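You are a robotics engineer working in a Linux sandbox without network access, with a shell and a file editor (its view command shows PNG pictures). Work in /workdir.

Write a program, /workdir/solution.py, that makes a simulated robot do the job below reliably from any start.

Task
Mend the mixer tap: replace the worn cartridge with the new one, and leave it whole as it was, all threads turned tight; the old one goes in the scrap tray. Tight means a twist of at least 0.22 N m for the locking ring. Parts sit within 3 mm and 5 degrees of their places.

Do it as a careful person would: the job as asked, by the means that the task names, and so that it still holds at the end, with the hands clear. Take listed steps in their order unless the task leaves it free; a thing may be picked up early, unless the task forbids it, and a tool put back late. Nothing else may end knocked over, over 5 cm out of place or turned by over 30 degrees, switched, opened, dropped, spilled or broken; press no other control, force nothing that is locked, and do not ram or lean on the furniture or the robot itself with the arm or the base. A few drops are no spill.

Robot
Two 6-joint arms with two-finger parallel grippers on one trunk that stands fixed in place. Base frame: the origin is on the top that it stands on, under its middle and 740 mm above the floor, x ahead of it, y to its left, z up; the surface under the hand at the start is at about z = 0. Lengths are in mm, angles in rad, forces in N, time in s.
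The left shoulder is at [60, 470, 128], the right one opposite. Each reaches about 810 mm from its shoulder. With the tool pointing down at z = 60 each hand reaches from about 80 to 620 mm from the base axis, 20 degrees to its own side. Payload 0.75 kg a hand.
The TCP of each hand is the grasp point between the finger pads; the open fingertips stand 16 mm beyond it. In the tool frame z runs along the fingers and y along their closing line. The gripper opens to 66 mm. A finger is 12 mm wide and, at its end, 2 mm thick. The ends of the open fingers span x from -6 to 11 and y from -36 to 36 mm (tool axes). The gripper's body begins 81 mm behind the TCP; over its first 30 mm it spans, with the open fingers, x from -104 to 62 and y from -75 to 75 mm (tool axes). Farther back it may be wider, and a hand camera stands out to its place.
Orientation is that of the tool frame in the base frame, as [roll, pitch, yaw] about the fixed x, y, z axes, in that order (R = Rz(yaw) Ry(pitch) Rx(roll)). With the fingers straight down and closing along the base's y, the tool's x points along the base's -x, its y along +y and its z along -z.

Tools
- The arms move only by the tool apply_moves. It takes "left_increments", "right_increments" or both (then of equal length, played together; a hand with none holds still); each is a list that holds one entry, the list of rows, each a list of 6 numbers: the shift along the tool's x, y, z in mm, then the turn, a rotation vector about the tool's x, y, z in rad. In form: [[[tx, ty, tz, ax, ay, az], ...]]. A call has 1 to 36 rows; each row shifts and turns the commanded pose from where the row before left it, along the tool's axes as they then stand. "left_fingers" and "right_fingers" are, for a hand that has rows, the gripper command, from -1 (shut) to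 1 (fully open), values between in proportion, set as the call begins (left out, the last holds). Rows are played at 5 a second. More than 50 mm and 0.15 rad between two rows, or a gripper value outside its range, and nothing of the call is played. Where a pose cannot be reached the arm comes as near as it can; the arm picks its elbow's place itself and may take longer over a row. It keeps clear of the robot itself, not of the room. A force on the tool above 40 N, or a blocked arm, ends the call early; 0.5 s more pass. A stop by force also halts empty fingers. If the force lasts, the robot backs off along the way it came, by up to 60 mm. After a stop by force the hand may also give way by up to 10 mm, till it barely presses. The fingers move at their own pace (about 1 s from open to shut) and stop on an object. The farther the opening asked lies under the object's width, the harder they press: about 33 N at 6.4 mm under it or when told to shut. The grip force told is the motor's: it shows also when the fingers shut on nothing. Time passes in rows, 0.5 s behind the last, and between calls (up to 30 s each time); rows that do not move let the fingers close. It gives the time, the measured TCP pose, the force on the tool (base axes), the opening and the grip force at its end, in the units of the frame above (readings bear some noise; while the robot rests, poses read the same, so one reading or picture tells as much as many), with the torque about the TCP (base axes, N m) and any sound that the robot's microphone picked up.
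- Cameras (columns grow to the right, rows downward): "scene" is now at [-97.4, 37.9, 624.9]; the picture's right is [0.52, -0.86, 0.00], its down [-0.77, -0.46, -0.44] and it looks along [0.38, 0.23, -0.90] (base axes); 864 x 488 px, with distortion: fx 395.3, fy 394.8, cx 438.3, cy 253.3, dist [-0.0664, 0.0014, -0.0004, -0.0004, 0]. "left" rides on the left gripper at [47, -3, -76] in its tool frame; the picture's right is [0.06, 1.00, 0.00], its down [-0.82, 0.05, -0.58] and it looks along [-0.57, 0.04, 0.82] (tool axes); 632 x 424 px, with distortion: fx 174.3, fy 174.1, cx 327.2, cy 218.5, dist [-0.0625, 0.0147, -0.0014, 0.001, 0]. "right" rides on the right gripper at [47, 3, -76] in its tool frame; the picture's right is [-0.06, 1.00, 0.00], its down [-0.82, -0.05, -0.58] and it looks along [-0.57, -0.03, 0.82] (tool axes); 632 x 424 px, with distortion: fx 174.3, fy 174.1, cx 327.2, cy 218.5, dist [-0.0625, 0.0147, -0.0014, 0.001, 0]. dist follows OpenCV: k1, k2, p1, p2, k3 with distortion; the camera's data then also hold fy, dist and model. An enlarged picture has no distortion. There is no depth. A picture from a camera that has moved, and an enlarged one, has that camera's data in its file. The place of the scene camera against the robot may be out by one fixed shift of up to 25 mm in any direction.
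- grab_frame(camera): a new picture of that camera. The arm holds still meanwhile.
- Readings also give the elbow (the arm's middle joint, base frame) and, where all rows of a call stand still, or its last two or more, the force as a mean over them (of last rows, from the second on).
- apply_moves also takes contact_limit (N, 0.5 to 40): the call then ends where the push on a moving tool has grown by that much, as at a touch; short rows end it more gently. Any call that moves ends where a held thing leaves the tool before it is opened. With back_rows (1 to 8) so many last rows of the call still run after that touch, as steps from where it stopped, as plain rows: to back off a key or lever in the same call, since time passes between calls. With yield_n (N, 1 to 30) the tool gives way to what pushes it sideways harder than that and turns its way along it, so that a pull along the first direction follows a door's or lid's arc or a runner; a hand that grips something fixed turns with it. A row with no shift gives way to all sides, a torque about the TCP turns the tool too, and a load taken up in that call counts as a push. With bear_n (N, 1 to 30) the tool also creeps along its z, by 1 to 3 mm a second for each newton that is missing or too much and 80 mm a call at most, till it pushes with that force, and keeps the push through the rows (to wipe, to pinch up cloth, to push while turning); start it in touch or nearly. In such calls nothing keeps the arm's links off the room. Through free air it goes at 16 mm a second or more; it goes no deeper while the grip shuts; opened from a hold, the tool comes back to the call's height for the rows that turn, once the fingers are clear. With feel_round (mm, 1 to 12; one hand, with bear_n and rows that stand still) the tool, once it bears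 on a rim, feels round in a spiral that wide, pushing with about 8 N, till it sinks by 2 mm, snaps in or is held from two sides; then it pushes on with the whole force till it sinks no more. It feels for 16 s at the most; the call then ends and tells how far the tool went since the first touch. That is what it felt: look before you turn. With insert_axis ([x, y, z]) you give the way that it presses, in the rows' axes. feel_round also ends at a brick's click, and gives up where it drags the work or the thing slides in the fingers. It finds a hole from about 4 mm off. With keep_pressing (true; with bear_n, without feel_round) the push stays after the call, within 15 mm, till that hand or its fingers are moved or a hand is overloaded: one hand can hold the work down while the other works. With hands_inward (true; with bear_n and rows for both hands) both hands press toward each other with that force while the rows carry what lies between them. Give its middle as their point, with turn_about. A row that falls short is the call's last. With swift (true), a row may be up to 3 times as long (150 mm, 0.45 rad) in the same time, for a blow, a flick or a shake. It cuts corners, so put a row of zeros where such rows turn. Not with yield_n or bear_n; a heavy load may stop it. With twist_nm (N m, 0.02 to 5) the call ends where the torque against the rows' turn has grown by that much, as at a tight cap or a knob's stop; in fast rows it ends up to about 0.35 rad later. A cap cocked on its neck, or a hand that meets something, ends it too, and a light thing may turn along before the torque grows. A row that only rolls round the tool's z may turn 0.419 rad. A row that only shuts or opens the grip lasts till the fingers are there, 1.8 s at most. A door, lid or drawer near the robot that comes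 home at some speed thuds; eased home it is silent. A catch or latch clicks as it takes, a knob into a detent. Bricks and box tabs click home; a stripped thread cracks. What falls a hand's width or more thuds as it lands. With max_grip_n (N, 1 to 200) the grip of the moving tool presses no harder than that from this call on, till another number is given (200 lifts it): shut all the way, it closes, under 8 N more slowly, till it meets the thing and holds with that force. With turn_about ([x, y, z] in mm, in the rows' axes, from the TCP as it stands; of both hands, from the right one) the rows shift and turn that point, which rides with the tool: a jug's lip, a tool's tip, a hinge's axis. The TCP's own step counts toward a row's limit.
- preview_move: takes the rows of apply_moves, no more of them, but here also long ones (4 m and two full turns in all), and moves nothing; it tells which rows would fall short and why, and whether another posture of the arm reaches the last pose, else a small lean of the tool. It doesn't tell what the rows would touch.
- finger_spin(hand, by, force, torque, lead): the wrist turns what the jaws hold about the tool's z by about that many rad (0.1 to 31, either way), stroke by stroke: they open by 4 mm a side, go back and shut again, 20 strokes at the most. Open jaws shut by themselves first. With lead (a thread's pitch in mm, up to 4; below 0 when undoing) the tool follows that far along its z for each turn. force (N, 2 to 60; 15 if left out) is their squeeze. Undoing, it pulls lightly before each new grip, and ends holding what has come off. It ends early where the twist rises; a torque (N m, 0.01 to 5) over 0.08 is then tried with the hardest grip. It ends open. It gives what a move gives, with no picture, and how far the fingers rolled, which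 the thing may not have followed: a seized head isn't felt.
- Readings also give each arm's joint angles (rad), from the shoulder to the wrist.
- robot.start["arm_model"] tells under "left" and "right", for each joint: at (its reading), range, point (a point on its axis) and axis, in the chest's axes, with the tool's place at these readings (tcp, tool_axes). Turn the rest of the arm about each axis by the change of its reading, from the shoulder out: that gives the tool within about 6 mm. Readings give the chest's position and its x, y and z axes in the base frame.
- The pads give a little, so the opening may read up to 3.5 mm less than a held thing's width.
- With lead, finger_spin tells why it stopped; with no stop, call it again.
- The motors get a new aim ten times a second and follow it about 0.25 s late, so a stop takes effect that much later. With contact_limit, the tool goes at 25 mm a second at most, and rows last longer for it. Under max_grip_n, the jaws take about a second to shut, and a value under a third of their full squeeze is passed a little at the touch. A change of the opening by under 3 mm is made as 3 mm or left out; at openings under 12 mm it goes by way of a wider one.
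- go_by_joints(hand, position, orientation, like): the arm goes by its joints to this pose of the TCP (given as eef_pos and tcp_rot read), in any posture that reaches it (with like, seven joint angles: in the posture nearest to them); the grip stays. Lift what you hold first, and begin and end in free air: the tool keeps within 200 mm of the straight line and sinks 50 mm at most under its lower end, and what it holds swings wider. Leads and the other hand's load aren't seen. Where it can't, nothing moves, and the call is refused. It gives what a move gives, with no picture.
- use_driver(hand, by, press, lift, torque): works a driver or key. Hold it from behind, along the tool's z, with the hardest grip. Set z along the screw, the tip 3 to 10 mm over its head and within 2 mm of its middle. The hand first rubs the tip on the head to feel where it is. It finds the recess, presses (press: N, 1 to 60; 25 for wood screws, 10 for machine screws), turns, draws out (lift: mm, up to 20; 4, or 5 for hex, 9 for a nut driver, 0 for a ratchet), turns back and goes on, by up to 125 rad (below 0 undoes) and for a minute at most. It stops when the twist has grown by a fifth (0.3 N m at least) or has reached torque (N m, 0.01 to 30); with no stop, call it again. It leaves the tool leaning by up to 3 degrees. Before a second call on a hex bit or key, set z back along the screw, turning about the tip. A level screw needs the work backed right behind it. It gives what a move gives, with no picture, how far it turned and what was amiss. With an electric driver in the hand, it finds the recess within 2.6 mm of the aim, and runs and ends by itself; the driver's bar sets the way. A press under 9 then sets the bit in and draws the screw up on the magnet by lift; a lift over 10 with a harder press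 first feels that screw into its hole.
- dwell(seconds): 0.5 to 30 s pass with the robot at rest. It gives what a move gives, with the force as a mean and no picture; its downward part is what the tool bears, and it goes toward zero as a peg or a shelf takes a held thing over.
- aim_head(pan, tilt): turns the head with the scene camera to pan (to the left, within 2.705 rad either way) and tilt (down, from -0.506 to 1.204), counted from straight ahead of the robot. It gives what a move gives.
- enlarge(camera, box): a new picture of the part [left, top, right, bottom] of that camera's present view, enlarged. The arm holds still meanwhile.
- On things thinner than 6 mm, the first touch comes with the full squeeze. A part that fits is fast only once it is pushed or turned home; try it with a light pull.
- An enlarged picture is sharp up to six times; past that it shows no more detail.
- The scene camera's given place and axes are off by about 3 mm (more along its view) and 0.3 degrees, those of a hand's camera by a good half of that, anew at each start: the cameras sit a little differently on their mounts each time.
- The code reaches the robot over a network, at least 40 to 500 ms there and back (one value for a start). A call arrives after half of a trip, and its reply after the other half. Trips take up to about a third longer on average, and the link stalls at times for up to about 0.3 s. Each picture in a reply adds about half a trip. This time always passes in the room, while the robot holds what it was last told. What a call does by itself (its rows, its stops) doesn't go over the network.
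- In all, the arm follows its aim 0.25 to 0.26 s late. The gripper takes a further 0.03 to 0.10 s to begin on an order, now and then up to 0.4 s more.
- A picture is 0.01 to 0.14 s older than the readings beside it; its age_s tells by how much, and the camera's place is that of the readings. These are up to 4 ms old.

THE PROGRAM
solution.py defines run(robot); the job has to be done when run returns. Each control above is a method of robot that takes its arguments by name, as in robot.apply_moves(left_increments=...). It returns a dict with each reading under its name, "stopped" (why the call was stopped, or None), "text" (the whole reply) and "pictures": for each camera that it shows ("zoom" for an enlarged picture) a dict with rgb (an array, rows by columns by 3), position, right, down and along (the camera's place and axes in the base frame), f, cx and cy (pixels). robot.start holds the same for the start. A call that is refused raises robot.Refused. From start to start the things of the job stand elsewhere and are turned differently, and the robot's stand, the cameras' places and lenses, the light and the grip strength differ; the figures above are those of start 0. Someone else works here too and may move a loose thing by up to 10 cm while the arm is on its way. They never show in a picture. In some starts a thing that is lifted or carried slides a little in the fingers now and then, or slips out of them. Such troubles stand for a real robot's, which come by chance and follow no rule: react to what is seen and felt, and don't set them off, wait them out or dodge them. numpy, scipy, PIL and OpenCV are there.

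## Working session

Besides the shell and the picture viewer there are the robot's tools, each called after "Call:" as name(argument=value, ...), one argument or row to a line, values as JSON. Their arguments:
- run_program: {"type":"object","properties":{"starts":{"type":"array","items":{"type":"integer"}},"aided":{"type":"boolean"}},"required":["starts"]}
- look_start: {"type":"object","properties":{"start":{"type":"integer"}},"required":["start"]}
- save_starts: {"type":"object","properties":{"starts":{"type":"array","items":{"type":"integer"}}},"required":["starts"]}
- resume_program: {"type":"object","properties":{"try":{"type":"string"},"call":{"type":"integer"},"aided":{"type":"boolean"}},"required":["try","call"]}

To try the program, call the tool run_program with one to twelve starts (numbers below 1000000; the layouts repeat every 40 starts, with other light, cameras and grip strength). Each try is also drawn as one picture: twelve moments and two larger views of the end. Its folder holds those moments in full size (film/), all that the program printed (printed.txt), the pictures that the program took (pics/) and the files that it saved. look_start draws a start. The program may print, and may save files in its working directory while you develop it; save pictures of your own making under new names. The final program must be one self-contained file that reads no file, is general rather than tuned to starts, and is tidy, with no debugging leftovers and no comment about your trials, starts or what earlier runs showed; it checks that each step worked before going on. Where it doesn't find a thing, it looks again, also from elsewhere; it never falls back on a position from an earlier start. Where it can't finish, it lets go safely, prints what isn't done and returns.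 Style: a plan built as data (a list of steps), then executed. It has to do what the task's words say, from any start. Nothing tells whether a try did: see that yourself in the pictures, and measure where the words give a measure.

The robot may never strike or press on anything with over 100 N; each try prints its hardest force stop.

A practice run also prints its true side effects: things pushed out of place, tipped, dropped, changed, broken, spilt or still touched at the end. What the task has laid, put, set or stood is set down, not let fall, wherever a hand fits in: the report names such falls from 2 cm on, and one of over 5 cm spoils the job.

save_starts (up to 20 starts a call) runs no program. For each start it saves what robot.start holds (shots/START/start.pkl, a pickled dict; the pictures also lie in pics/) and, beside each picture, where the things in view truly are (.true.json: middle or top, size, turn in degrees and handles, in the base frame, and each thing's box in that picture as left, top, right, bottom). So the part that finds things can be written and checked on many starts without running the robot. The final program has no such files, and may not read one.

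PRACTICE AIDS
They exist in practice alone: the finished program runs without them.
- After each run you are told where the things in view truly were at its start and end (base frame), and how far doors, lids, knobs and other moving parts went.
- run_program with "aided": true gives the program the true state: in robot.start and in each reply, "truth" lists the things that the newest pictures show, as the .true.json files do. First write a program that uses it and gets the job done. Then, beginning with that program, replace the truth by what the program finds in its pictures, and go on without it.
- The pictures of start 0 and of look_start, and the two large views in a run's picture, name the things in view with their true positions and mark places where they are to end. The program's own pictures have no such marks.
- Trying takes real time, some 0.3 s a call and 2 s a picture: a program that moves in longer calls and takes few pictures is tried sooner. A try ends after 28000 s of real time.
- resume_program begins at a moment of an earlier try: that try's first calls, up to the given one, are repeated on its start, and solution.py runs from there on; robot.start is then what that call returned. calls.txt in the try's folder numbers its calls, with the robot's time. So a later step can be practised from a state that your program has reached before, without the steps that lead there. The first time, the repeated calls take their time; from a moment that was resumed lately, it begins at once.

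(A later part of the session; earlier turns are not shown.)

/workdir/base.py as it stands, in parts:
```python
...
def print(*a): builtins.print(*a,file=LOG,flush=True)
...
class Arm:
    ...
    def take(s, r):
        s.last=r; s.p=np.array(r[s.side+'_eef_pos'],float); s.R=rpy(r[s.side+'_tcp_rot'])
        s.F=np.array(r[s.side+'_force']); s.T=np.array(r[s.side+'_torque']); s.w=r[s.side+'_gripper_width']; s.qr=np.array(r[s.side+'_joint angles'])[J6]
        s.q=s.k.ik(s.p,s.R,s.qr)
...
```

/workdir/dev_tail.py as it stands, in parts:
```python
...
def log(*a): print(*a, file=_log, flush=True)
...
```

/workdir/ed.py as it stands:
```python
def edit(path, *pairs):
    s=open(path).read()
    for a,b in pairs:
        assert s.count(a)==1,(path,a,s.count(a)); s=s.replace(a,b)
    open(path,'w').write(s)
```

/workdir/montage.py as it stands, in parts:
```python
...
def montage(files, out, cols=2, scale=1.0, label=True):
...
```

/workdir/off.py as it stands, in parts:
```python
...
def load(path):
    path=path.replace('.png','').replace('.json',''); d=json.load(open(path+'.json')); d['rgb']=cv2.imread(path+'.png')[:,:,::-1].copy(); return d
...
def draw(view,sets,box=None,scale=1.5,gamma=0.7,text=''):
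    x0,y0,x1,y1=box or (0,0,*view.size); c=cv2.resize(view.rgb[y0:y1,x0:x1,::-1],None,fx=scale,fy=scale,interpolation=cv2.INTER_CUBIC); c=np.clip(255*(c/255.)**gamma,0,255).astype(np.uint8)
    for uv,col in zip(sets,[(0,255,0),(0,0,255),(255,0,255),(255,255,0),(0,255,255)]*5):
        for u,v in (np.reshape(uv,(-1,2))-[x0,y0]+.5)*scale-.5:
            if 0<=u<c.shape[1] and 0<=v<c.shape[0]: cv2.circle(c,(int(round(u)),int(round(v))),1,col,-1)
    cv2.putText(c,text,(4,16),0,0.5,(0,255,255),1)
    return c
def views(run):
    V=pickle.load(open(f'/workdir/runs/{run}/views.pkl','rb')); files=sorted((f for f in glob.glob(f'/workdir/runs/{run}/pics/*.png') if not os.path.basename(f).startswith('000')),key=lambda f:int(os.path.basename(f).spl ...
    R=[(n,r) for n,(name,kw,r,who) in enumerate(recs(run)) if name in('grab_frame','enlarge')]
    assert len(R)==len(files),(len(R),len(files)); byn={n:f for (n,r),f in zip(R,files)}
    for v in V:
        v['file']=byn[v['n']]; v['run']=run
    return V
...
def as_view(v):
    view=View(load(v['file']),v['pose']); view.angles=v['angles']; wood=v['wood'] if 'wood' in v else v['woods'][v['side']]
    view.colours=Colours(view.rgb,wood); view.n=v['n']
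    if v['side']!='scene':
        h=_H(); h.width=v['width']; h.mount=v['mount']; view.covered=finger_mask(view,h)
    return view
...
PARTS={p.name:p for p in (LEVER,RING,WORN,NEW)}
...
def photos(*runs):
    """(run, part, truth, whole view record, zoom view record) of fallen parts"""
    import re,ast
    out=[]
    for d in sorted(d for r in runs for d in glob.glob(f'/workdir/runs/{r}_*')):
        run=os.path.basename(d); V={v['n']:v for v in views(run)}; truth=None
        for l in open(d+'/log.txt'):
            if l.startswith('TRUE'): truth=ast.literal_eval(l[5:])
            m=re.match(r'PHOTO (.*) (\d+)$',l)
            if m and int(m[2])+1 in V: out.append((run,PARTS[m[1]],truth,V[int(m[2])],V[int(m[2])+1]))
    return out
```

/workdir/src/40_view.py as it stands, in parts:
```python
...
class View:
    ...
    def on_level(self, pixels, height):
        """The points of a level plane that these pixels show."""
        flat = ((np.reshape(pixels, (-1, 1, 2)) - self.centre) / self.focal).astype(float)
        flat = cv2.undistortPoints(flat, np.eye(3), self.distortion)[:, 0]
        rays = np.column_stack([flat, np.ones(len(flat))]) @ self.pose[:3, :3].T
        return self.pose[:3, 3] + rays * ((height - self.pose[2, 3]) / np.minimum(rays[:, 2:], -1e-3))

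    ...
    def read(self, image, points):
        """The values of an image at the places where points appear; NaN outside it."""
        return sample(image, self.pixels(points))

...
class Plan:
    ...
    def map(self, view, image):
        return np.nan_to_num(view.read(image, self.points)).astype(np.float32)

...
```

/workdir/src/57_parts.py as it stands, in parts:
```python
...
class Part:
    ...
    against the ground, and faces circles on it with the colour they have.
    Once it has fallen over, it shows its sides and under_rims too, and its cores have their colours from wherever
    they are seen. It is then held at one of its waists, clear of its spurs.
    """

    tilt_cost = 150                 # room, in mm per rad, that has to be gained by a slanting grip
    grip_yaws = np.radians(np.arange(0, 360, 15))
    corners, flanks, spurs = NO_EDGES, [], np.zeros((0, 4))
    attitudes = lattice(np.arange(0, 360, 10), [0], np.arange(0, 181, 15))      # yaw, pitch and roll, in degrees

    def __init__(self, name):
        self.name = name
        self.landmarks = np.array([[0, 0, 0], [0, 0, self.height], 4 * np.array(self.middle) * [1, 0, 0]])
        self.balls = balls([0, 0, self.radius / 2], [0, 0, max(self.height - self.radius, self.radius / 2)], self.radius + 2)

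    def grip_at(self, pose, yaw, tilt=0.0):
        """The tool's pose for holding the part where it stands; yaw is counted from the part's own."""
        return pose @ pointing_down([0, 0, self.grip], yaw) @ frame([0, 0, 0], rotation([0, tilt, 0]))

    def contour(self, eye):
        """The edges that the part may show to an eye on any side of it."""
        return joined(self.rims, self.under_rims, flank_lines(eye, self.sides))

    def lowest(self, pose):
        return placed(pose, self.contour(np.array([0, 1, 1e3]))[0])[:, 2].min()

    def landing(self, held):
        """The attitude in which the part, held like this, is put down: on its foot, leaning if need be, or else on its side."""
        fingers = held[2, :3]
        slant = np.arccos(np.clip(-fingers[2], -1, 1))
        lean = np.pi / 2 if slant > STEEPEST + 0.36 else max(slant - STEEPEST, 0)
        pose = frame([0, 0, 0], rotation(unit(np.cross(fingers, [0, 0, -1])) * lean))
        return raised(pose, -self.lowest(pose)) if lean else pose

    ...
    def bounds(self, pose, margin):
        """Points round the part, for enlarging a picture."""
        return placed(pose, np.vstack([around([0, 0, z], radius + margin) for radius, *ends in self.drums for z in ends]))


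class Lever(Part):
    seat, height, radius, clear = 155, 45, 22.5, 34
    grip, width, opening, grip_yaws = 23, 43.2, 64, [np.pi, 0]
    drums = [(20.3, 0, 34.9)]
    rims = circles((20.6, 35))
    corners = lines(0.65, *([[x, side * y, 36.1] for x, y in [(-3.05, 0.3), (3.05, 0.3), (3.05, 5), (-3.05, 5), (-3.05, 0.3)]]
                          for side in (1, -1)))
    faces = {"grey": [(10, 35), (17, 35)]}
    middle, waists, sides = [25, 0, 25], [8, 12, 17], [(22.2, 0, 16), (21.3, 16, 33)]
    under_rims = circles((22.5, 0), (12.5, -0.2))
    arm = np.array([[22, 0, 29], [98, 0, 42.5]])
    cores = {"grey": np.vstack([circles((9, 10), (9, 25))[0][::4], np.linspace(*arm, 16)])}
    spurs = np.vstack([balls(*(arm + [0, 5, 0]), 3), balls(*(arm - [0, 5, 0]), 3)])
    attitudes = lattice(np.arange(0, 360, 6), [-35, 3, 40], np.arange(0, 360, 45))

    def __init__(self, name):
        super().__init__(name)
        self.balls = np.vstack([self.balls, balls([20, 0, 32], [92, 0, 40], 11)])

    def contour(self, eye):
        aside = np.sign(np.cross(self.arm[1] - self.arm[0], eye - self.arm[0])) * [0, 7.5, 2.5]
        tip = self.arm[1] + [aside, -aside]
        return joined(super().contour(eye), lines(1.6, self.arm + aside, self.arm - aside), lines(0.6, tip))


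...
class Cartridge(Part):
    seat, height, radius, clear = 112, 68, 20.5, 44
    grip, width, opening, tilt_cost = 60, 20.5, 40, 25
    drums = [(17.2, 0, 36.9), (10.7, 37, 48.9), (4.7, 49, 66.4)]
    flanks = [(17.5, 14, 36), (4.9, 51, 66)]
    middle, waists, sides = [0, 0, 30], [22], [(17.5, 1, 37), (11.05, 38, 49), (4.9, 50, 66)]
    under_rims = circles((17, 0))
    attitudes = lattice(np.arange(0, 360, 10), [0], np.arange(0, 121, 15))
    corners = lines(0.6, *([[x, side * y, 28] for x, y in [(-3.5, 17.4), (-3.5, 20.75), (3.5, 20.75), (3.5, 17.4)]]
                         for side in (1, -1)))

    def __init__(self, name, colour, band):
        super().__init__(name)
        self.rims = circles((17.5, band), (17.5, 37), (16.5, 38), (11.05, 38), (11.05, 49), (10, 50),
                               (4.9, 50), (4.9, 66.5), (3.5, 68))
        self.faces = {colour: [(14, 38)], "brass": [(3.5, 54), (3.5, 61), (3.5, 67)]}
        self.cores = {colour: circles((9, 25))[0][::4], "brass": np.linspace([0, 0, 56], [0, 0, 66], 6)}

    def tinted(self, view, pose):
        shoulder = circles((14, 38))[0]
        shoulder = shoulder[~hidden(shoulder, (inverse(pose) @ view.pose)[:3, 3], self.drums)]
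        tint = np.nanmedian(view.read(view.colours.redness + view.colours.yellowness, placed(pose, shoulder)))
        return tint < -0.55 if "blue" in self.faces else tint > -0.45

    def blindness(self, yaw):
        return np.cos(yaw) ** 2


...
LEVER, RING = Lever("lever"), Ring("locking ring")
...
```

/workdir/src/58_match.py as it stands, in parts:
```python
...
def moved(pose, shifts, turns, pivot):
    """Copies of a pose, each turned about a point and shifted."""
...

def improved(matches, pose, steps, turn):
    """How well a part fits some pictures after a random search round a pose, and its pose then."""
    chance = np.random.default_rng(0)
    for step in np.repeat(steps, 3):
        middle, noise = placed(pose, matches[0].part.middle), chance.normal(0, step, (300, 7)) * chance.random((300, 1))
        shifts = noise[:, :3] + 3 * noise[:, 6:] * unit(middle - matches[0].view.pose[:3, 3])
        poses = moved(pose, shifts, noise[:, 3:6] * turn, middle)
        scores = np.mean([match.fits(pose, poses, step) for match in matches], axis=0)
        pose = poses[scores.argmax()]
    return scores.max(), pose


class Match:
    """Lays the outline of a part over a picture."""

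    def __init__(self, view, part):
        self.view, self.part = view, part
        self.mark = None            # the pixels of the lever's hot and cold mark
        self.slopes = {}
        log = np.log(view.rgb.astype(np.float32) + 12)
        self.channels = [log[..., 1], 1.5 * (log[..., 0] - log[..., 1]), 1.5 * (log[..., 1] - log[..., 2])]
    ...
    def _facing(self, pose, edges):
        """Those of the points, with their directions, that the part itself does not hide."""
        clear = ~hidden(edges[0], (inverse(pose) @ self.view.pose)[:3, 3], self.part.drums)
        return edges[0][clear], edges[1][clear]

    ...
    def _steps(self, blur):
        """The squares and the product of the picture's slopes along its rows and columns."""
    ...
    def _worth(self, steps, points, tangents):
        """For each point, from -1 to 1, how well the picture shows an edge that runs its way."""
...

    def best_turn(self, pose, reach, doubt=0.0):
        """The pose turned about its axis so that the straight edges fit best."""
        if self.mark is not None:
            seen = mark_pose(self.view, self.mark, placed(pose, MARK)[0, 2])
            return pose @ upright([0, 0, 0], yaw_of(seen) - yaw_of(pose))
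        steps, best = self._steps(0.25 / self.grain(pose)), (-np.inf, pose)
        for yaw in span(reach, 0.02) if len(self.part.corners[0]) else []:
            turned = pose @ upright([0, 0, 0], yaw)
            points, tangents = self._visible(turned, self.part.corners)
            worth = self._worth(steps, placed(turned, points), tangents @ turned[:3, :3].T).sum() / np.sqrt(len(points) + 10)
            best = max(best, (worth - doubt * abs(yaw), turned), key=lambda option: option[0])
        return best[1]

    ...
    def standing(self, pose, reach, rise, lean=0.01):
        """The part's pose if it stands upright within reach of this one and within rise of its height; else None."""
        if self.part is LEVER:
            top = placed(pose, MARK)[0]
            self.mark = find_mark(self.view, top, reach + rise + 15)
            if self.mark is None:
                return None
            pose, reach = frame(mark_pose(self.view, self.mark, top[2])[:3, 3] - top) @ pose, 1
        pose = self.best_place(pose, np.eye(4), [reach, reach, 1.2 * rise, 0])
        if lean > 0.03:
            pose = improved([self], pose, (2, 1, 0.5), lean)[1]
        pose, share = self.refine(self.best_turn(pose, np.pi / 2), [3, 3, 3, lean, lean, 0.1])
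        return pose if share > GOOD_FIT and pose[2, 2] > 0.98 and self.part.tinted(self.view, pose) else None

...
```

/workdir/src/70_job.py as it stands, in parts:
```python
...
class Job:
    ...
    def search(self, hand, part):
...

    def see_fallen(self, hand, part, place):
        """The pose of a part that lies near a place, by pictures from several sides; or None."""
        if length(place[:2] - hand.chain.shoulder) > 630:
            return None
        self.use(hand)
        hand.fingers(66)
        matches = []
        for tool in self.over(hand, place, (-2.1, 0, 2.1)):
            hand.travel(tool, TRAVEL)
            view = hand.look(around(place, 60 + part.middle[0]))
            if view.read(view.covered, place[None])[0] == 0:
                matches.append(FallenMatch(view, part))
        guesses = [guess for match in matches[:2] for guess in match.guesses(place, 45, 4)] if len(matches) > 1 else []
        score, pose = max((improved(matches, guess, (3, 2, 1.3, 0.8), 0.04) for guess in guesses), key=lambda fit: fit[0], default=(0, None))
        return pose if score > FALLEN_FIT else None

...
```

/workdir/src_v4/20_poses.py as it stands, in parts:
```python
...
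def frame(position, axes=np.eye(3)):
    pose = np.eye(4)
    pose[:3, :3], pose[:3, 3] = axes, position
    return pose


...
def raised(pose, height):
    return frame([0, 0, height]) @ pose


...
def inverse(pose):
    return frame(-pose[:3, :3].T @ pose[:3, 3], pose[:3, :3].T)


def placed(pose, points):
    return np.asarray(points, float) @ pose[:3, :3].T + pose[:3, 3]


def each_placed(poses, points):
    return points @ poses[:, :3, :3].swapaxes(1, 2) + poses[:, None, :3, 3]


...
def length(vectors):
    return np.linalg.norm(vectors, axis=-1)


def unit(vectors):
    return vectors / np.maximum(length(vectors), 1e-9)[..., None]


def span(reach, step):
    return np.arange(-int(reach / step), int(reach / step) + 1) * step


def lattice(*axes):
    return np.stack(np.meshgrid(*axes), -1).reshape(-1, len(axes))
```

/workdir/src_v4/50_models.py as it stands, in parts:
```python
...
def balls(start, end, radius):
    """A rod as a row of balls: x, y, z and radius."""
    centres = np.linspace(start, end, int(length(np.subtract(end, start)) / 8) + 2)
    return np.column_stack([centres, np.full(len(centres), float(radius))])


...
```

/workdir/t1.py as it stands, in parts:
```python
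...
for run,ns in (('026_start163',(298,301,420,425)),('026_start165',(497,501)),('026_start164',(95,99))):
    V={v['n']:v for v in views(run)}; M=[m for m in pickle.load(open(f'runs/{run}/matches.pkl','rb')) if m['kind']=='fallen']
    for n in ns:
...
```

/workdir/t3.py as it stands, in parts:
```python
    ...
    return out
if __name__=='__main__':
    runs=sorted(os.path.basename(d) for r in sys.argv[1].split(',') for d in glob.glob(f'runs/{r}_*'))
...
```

View /workdir/v/a.png

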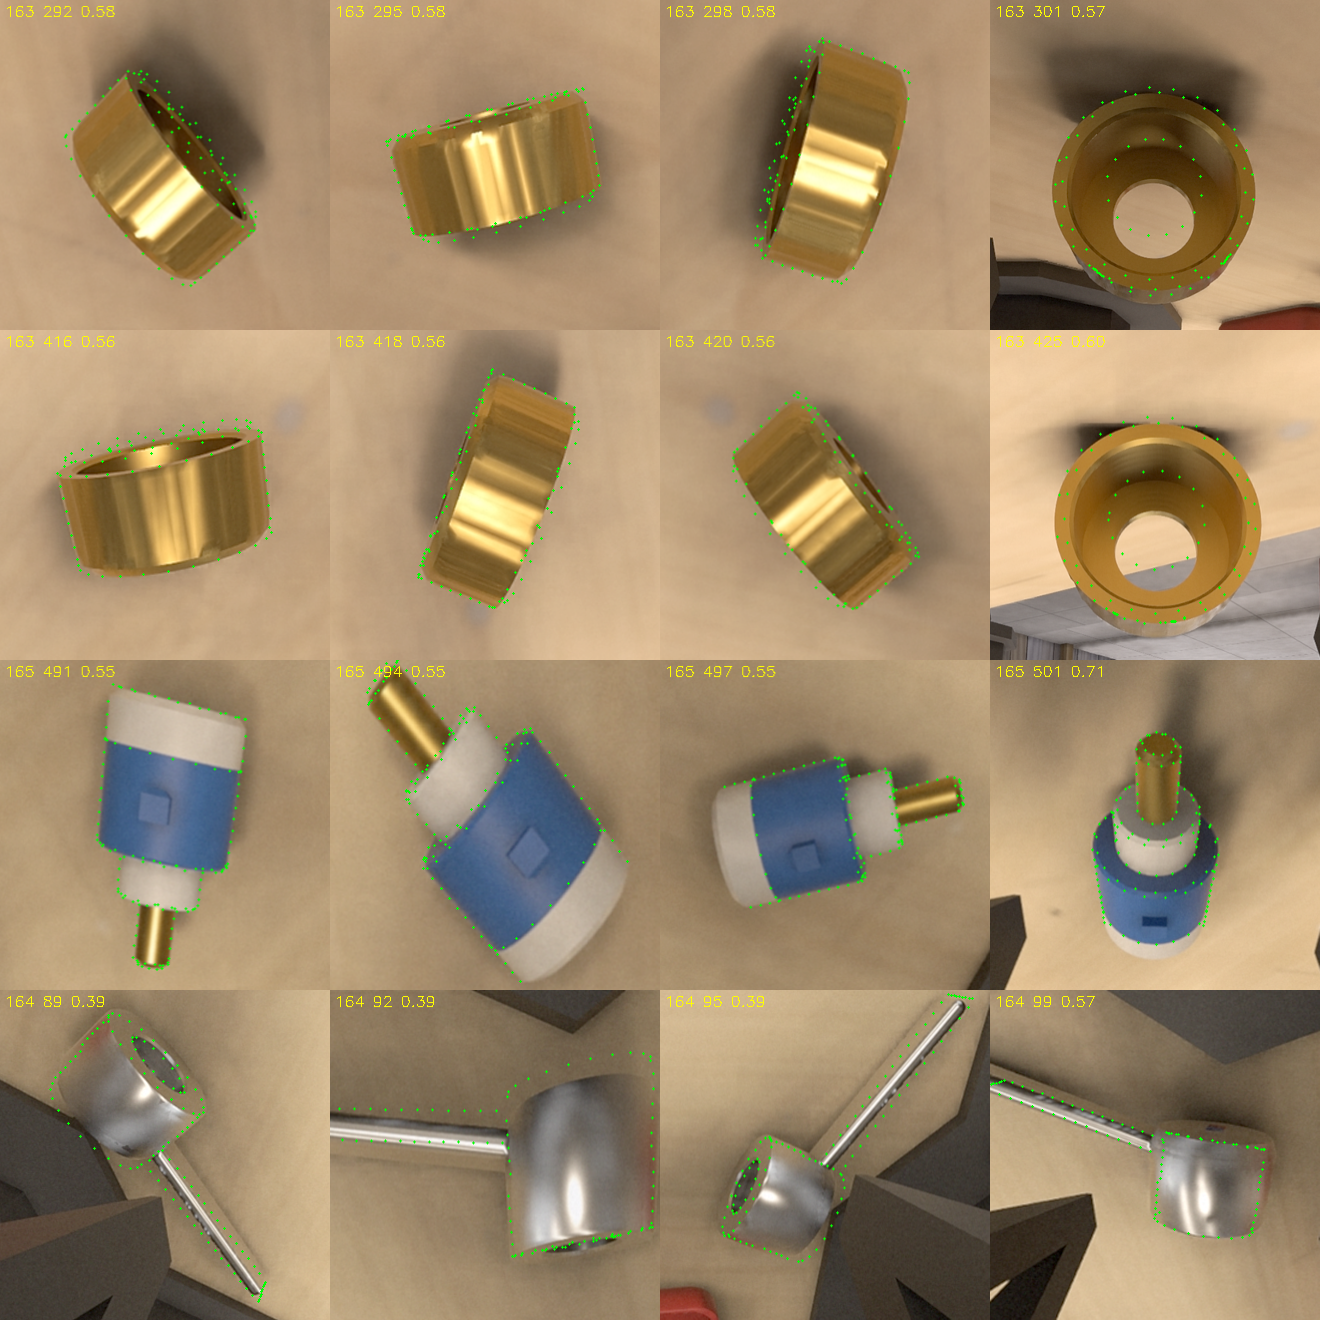

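```bash
cd /workdir; python3 - <<'E'
from ed import edit
s=open('src/58_match.py').read()
a=s.index('def improved('); b=s.index('class Match:')
open('src/58_match.py','w').write(s[:a]+s[b:])
edit('src/58_match.py',
("pose = improved([self], pose, (2, 1, 0.5), lean)[1]","pose = self.improved(pose, lean)[1]"),
('''    def best_turn(self''','''    def improved(self, pose, turn):
        """How well the part fits after a random search round a pose, with about this turn per mm, and its pose then."""
        chance = np.random.default_rng(0)
        for step in np.repeat([2, 1.2, 0.7], 3):
            middle, noise = placed(pose, self.part.middle), chance.normal(0, step, (300, 7)) * chance.random((300, 1))
            poses = moved(pose, noise[:, :3] + 3 * noise[:, 6:] * unit(middle - self.view.pose[:3, 3]), noise[:, 3:6] * turn, middle)
            scores = self.fits(pose, poses, step)
            pose = poses[scores.argmax()]
        return scores.max(), pose

    def best_turn(self'''))
edit('src/57_parts.py',
('''    def lowest(self, pose):
        return placed(pose, self.contour(np.array([0, 1, 1e3]))[0])[:, 2].min()
''','''    def lowest(self, poses):
        return (poses[..., 2, :3] @ self.hull.T).min(-1) + poses[..., 2, 3]
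'''),
('''        self.balls = balls([0, 0, self.radius / 2]''','''        self.hull = np.vstack([self.bounds(np.eye(4), 0.4), self.spurs[:, :3]])
        self.balls = balls([0, 0, self.radius / 2]'''))
open('src/59_fallen.py','w').write('''FALLEN_FIT = 0.45


class FallenMatch(Match):
    """Lays the outline of a part that may lie any way up over a picture. It lies on a floor, give or take some slack."""

    def __init__(self, view, part, floor, slack):
        super().__init__(view, part)
        self.floor, self.slack = floor, slack

    def _contour(self, pose):
        return (values[::3] for values in self._facing(pose, self.part.contour((inverse(pose) @ self.view.pose)[:3, 3])))

    def colouring(self, poses):
        """For each pose, the share of the least fitting of the part's cores that has its colour."""
        cells = {colour: np.clip(self.view.pixels(each_placed(poses, points)).astype(int), 0, self.view.size - 1)
                 for colour, points in self.part.cores.items()}
        return np.min([getattr(self.view.colours, colour)[at[..., 1], at[..., 0]].mean(1) for colour, at in cells.items()], axis=0)

    def fits(self, pose, poses, step):
        points, tangents = self._contour(pose)
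        steps = self._steps(0.5 * step / self.grain(pose))
        worth = self._worth(steps, each_placed(poses, points), tangents @ poses[:, :3, :3].swapaxes(1, 2))
        astray = np.maximum(np.abs(self.part.lowest(poses) - self.floor) - self.slack, 0)
        return worth.mean(1) + 0.2 * self.colouring(poses) - 0.05 * astray

    def guesses(self, attitudes, place, reach):
        """For each attitude, the pose with the part's middle within reach of a place that fits best, and a score for it."""
        view, grain = self.view, self.grain(frame(place))
        xx, xy, yy = np.moveaxis(self._steps(1.2 / grain), -1, 0)
        margin = int(reach / grain) + 1
        edges = np.pad(np.complex64((yy - xx - 2j * xy) / (xx + yy + 0.01)), margin)    # with twice their direction as phase
        shifts, stride = (lattice(span(reach, 2), span(reach, 2)) / grain).astype(int), [1, edges.shape[1]]
        for axes in attitudes:
            pose = frame(place - axes @ self.part.middle, axes)
            pose = raised(pose, self.floor - self.part.lowest(pose))
            middle, (points, tangents) = placed(pose, self.part.middle), self._contour(pose)
            pixels = view.pixels(placed(pose, points))
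            along = np.complex64(unit(view.pixels(placed(pose, points + 0.1 * tangents)) - pixels) @ [1, -1j])
            cells = (np.clip(pixels.round().astype(int), 0, view.size - 1) + margin) @ stride
            worth = (edges.take(cells + (shifts @ stride)[:, None]) @ along ** 2).real
            pose = frame(view.on_level(view.pixels(middle) + shifts[worth.argmax()], middle[2])[0] - middle) @ pose
            yield pose, worth.max() / len(points) + 0.3 * self.colouring(pose[None])[0]


def fallen_pose(matches, attitudes, place, reach):
    """How well a fallen part fits some pictures in the best of these attitudes, and its pose."""
    poses, scores = zip(*(zip(*match.guesses(attitudes, place, reach)) for match in matches))
    scores, marks, fits = np.sum(scores, axis=0), matches[0].part.landmarks @ attitudes.swapaxes(1, 2), []
    while len(fits) < 5 and scores.max() > -np.inf:
        best = scores.argmax()
        worths, found = zip(*(match.improved(each[best], 0.04) for match, each in zip(matches, poses)))
        found = np.array(found)
        fits.append((np.mean(worths), frame(found[:, :3, 3].mean(0), Rotation.from_matrix(found[:, :3, :3]).mean().as_matrix())))
        scores[length(marks - marks[best]).max(1) < 1] = -np.inf
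    return max(fits, key=lambda fit: fit[0])


''')
edit('src/57_parts.py',
("        self.landmarks = np.array([[0, 0, 0], [0, 0, self.height], 4 * np.array(self.middle) * [1, 0, 0]])\n",""),
("    attitudes = lattice(np.arange(0, 360, 10), [0], np.arange(0, 181, 15))      # yaw, pitch and roll, in degrees\n","    attitudes = turns(range(0, 360, 10), [0], range(0, 181, 15))\n"),
("attitudes = lattice(np.arange(0, 360, 6), [-35, 3, 40], np.arange(0, 360, 45))","attitudes = turns(range(0, 360, 6), [-35, 3, 40], range(0, 360, 45))"),
("attitudes = lattice(np.arange(0, 360, 10), [0], np.arange(0, 121, 15))","attitudes = turns(range(0, 360, 10), [0], range(0, 121, 15))"))
edit('src/59_fallen.py',
("    scores, marks, fits = np.sum(scores, axis=0), matches[0].part.landmarks @ attitudes.swapaxes(1, 2), []\n","    scores, fits = np.sum(scores, axis=0), []\n"),
("scores[length(marks - marks[best]).max(1) < 1] = -np.inf","scores[matches[0].part.alike(attitudes, attitudes[best])] = -np.inf"))
edit('src/57_parts.py',
('''    def landing(self''','''    def alike(self, attitudes, attitude):
        """Whether the part looks about the same in each of some attitudes as in another one."""
        return length((attitudes - attitude) @ [0, 0, 1]) < 0.6

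    def landing(self'''),
('''    def contour(self, eye):
        aside''','''    def alike(self, attitudes, attitude):
        return super().alike(attitudes, attitude) & (length((attitudes - attitude) @ [1, 0, 0]) < 0.25)

    def contour(self, eye):
        aside'''))
s=open('src/20_poses.py').read()
open('src/20_poses.py','w').write(s.rstrip('\n')+'''


def turns(yaws, pitches, rolls):
    """The rotations for all these angles, in degrees."""
    return Rotation.from_euler("ZYX", lattice(yaws, pitches, rolls), degrees=True).as_matrix()


''')
E
cat > t2.py <<'E'
# offline test of fallen_pose on logged sightings: t2.py runs regex
from off import *
import time,re
from multiprocessing import Pool
def sightings(runs):
    out=[]
    for d in sorted(d for r in runs for d in glob.glob(f'/workdir/runs/{r}_*')):
        run=os.path.basename(d); M=[m for m in pickle.load(open(d+'/matches.pkl','rb')) if m['kind']=='fallen' and m['who'].count('see_fallen')]
        for l in open(d+'/log.txt'):
            m=re.match(r' *(\d+) SEEN (\w+) (.*) near \[(.*?)\].*TRUE \[(.*?)\] (\S+)',l)
            if m:
                ns=[k['ns'] for k in M if k['n']<=int(m[1])][-1]; v=lambda s:np.array(s.replace('-',' -').split(),float)
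                out.append((run,m[2],m[3],v(m[4]),v(m[5]),m[6],ns))
    return out
def one(a):
    run,side,part,place,true,tt,ns=a; part=PARTS[part]; V={v['n']:v for v in views(run)}; main=[v for v in V.values() if v['side']!='scene'][0]['side']
    floor,slack=(140,25) if place[2]>100 else (place[2]-18,3 if side==main else 8)
    t0=time.time(); M=[FallenMatch(as_view(V[n]),part,floor,slack) for n in ns]; F=[]
    for m in M:
        def rec(p,t,f=m.improved): r=f(p,t); F.append(r); return r
        m.improved=rec
    score,pose=fallen_pose(M,part.attitudes,place,45); k=len(M); H=[(np.mean([f[0] for f in F[i:i+k]]),F[i:i+k]) for i in range(0,len(F),k)]; best=max(H,key=lambda h:h[0])[1]
    rival=max([s for s,f in H if not part.alike(f[0][1][:3,:3],pose[:3,:3])],default=0); mids=np.array([placed(p,part.middle) for _,p in best])
    c=placed(pose,[38,0,22.5] if part is LEVER else [0,0,part.height/2]); tilt=np.degrees(np.arccos(np.clip(pose[2,2],-1,1))); real=length((true-place)[:2])<50 and abs(true[2]-place[2])<30
    text=f"{'TRUE ' if real else 'false'} {run[-3:]} {ns[-1]:4d} {part.name[:5]} {side[0]}{k} z{place[2]:.0f} t{tt}/{tilt:.0f} sc{score:.2f} rival {rival:.2f} spread {length(mids-mids.mean(0)).max():.0f} col {np.mean([m.colouring(p[None])[0] for m,(_,p) in zip(M,best)]):.2f}"+(f" d{(c-true).round()}" if real else '')
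    ims=[]
    for m,(s,p) in zip(M,best):
        view=m.view; uv=view.pixels(placed(p,list(m._contour(p))[0])); mid=view.pixels(placed(p,part.middle)); r=min((75 if part is LEVER else 48)/m.grain(p),210); mid=np.clip(mid,r,view.size-r)
        ims.append(cv2.resize(draw(view,[uv],(*(mid-r).astype(int),*(mid+r).astype(int)),230/(2*r),text=f"{run[-3:]} {view.n} t{tt}/{tilt:.0f} {s:.2f}"),(230,230)))
    return text,ims
if __name__=='__main__':
    S=[a for a in sightings(sys.argv[1].split(',')) if re.search(sys.argv[2],f"{a[0]} {a[6][-1]} {a[1]} {a[2]} {'true' if length((a[4]-a[3])[:2])<50 and abs(a[4][2]-a[3][2])<30 else 'false'} t{a[5]}")]
    with Pool(2) as pool: out=pool.map(one,S)
    for t,_ in sorted(out,key=lambda o:(o[0][:5],o[0][15:20])): print(t)
    montage([im for _,ims in out for im in ims][:36],'v/a.png',6)
E
time python3 t2.py 026 'left|right.*16[02]'
```

```text
TRUE  160   96 lever l3 z18 t174/177 sc0.69 rival 0.54 spread 3 col 1.00 d[ 1. -3.  7.]
TRUE  160  164 lever l3 z18 t90/91 sc0.50 rival 0.46 spread 2 col 0.99 d[-0.  2. -0.]
TRUE  161   86 lever l3 z18 t174/178 sc0.69 rival 0.57 spread 2 col 1.00 d[-1.  3.  6.]
TRUE  161  151 lever l3 z18 t90/92 sc0.48 rival 0.46 spread 3 col 0.97 d[-1. -1.  4.]
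TRUE  163   90 lever l3 z18 t90/90 sc0.52 rival 0.49 spread 3 col 0.98 d[ 9. -0.  1.]
TRUE  163  157 lever l3 z18 t90/93 sc0.53 rival 0.51 spread 8 col 0.94 d[11. -3. 24.]
TRUE  163  221 lever l3 z18 t0/6 sc0.68 rival 0.54 spread 3 col 0.99 d[ 7. -0. -4.]
TRUE  164   95 lever l3 z18 t90/84 sc0.43 rival 0.36 spread 3 col 0.99 d[ 5.  4. -1.]
TRUE  165   88 lever l3 z18 t174/179 sc0.66 rival 0.53 spread 4 col 1.00 d[ 3. -1.  4.]
TRUE  165  149 lever l3 z18 t90/92 sc0.49 rival 0.46 spread 2 col 0.97 d[ 1. -3.  1.]
TRUE  165  206 lever l3 z18 t0/5 sc0.79 rival 0.63 spread 2 col 1.00 d[ 0.  1. -3.]
TRUE  160  403 locki l3 z160 t39/39 sc0.83 rival 0.67 spread 1 col 1.00 d[1. 0. 1.]
TRUE  160  466 locki l3 z18 t0/1 sc0.87 rival 0.63 spread 1 col 0.93 d[-0.  0. -1.]
TRUE  161  424 locki l3 z18 t90/89 sc0.65 rival 0.59 spread 1 col 1.00 d[-2.  1. -1.]
TRUE  161  487 locki l3 z18 t0/0 sc0.85 rival 0.61 spread 0 col 0.72 d[-2.  2.  1.]
TRUE  162  271 locki l3 z18 t0/1 sc0.85 rival 0.63 spread 1 col 1.00 d[9. 0. 1.]
TRUE  163  298 locki l3 z18 t93/93 sc0.62 rival 0.62 spread 3 col 0.96 d[ 8.  0. -0.]
TRUE  163  359 locki l3 z18 t177/179 sc0.82 rival 0.63 spread 1 col 0.93 d[ -5. -10. -23.]
TRUE  163  420 locki l3 z18 t93/95 sc0.65 rival 0.60 spread 2 col 0.96 d[2. 4. 1.]
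TRUE  163  480 locki l3 z18 t180/177 sc0.85 rival 0.64 spread 2 col 0.98 d[ 7. -2.  3.]
TRUE  163  544 locki l3 z18 t93/93 sc0.64 rival 0.62 spread 2 col 1.00 d[ 3.  4. -1.]
TRUE  163  607 locki l3 z18 t179/178 sc0.85 rival 0.62 spread 2 col 0.96 d[  1.   0. -32.]
TRUE  163  668 locki l3 z18 t93/93 sc0.60 rival 0.58 spread 4 col 0.98 d[3. 3. 1.]
TRUE  163  727 locki l3 z18 t180/178 sc0.80 rival 0.62 spread 5 col 1.00 d[ 3.  5. -1.]
TRUE  163  788 locki l3 z18 t93/92 sc0.66 rival 0.63 spread 3 col 0.98 d[ 7. -2. -0.]
TRUE  163  850 locki l3 z18 t171/177 sc0.80 rival 0.61 spread 5 col 1.00 d[  4. -10. -22.]
TRUE  165  276 locki l3 z18 t93/92 sc0.60 rival 0.59 spread 2 col 0.98 d[-1.  2. -3.]
TRUE  165  337 locki l3 z18 t0/0 sc0.85 rival 0.61 spread 1 col 1.00 d[-1.  1. -2.]
TRUE  160  771 new c l3 z18 t0/1 sc0.63 rival 0.32 spread 1 col 0.06 d[0. 1. 3.]
TRUE  161  645 new c l3 z18 t90/90 sc0.64 rival 0.30 spread 1 col 1.00 d[-4.  1.  1.]
TRUE  161  702 new c l3 z18 t0/1 sc0.64 rival 0.21 spread 1 col 0.18 d[-2.  1.  3.]
TRUE  162  539 new c l3 z18 t0/3 sc0.57 rival 0.16 spread 3 col 0.21 d[11.  1.  2.]
TRUE  163 1111 new c l3 z18 t90/90 sc0.66 rival 0.31 spread 1 col 1.00 d[7. 1. 2.]
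TRUE  163 1177 new c l3 z18 t0/0 sc0.62 rival 0.28 spread 1 col 0.06 d[2. 2. 2.]
TRUE  164  606 new c l3 z18 t0/0 sc0.57 rival 0.24 spread 1 col 0.03 d[ 6. -4.  2.]
TRUE  165  497 new c l3 z18 t81/80 sc0.61 rival 0.41 spread 2 col 1.00 d[-0. -1.  2.]
TRUE  165  533 new c l3 z18 t81/81 sc0.61 rival 0.40 spread 1 col 1.00 d[-0. -2.  3.]
TRUE  165  598 new c l3 z18 t0/0 sc0.63 rival 0.23 spread 1 col 0.06 d[ 1. -1.  3.]
TRUE  160  552 worn  l3 z18 t90/89 sc0.54 rival 0.37 spread 2 col 1.00 d[ 0. -0.  1.]
TRUE  160  612 worn  l3 z18 t90/89 sc0.53 rival 0.35 spread 1 col 1.00 d[ 0.  0. -1.]
TRUE  160  672 worn  l3 z18 t0/0 sc0.64 rival 0.31 spread 2 col 1.00 d[ 1. -1.  1.]
TRUE  161  541 worn  l3 z18 t90/93 sc0.51 rival 0.36 spread 2 col 1.00 d[-3.  2.  2.]
TRUE  161  595 worn  l3 z18 t0/0 sc0.60 rival 0.24 spread 1 col 0.67 d[-1.  2.  3.]
TRUE  162  320 worn  l3 z18 t90/89 sc0.55 rival 0.34 spread 2 col 1.00 d[ 7. -3.  2.]
TRUE  162  376 worn  l3 z18 t90/89 sc0.49 rival 0.34 spread 3 col 1.00 d[ 6. -1.  1.]
TRUE  162  429 worn  l3 z18 t0/1 sc0.63 rival 0.36 spread 1 col 1.00 d[ 5. -2.  3.]
TRUE  163  927 worn  l3 z18 t90/89 sc0.51 rival 0.33 spread 1 col 1.00 d[8. 1. 1.]
TRUE  163  993 worn  l3 z18 t90/92 sc0.48 rival 0.33 spread 3 col 1.00 d[ 9. -0.  1.]
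TRUE  163 1055 worn  l3 z18 t0/0 sc0.66 rival 0.37 spread 1 col 1.00 d[ 7. -2.  2.]
TRUE  164  403 worn  l3 z18 t90/124 sc0.28 rival 0.27 spread 9 col 1.00 d[-32.  12.   4.]
TRUE  165  382 worn  l3 z18 t90/89 sc0.45 rival 0.21 spread 2 col 1.00 d[-1.  1. -1.]
TRUE  165  438 worn  l3 z18 t0/0 sc0.60 rival 0.29 spread 1 col 1.00 d[-2.  1.  0.]
false 160  245 lever l3 z160 t180/5 sc0.49 rival 0.42 spread 6 col 0.30
false 160  268 lever l3 z43 t180/172 sc0.08 rival 0.07 spread 29 col 0.18
false 161  213 lever l3 z18 t0/1 sc0.56 rival 0.51 spread 12 col 0.93
false 162   79 lever l3 z58 t90/86 sc0.46 rival 0.41 spread 31 col 0.88
false 162  102 lever l3 z160 t90/174 sc0.49 rival 0.44 spread 7 col 0.41
false 162  125 lever l3 z18 t90/5 sc0.03 rival 0.03 spread 53 col 0.02
false 162  141 lever l3 z58 t90/88 sc0.44 rival 0.44 spread 30 col 0.87
false 162  162 lever l3 z160 t90/178 sc0.42 rival 0.40 spread 19 col 0.23
false 162  195 lever l3 z18 t90/92 sc0.05 rival 0.04 spread 20 col 0.03
false 164  184 lever l3 z160 t90/177 sc0.46 rival 0.40 spread 7 col 0.41
false 164  212 lever l3 z18 t90/146 sc0.05 rival 0.04 spread 19 col 0.00
false 160  361 locki l3 z58 t39/82 sc0.41 rival 0.26 spread 20 col 0.00
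false 160  382 locki l3 z18 t39/99 sc0.25 rival 0.24 spread 10 col 0.00
false 161  295 locki l3 z18 t0/168 sc0.78 rival 0.55 spread 3 col 0.94
false 161  362 locki l3 z18 t95/179 sc0.80 rival 0.61 spread 1 col 1.00
false 164  296 locki l3 z58 t0/151 sc0.39 rival 0.36 spread 19 col 0.33
false 164  321 locki l3 z18 t0/94 sc0.44 rival 0.39 spread 17 col 0.00
false 164  332 locki l3 z160 t0/76 sc0.33 rival 0.27 spread 33 col 0.11
false 164  355 locki l2 z18 t0/170 sc0.50 rival 0.30 spread 3 col 0.75
false 160  727 new c l3 z58 t0/119 sc0.15 rival 0.14 spread 5 col 0.00
false 160  748 new c l3 z160 t0/7 sc0.27 rival 0.22 spread 15 col 0.00
false 162  485 new c l3 z58 t0/22 sc0.15 rival 0.15 spread 34 col 0.00
false 162  506 new c l3 z160 t0/17 sc0.26 rival 0.20 spread 14 col 0.00
false 160  508 worn  l3 z58 t90/82 sc0.16 rival 0.14 spread 45 col 0.00
false 160  529 worn  l3 z160 t90/13 sc0.30 rival 0.25 spread 12 col 0.11
false 164  494 worn  l3 z18 t90/12 sc0.20 rival 0.19 spread 15 col 0.00
false 164  503 worn  l3 z58 t90/122 sc0.25 rival 0.24 spread 48 col 0.33
false 164  528 worn  l3 z160 t90/132 sc0.35 rival 0.34 spread 10 col 0.56
false 164  551 worn  l3 z18 t90/129 sc0.03 rival 0.03 spread 14 col 0.00
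real	7m49.015s
user	15m25.528s
sys	0m1.822s
```

```bash
cd /workdir; python3 t2.py 026 '164 (403|355|95) |163 (157|298) |160 164 |161 (213|151) |162 102 |165 382 '
```

```text
TRUE  160  164 lever l3 z18 t90/91 sc0.50 rival 0.46 spread 2 col 0.99 d[-0.  2. -0.]
TRUE  161  151 lever l3 z18 t90/92 sc0.48 rival 0.46 spread 3 col 0.97 d[-1. -1.  4.]
TRUE  163  157 lever l3 z18 t90/93 sc0.53 rival 0.51 spread 8 col 0.94 d[11. -3. 24.]
TRUE  164   95 lever l3 z18 t90/84 sc0.43 rival 0.36 spread 3 col 0.99 d[ 5.  4. -1.]
TRUE  163  298 locki l3 z18 t93/93 sc0.62 rival 0.62 spread 3 col 0.96 d[ 8.  0. -0.]
TRUE  164  403 worn  l3 z18 t90/124 sc0.28 rival 0.27 spread 9 col 1.00 d[-32.  12.   4.]
TRUE  165  382 worn  l3 z18 t90/89 sc0.45 rival 0.21 spread 2 col 1.00 d[-1.  1. -1.]
false 161  213 lever l3 z18 t0/1 sc0.56 rival 0.51 spread 12 col 0.93
false 162  102 lever l3 z160 t90/174 sc0.49 rival 0.44 spread 7 col 0.41
false 164  355 locki l2 z18 t0/170 sc0.50 rival 0.30 spread 3 col 0.75
```

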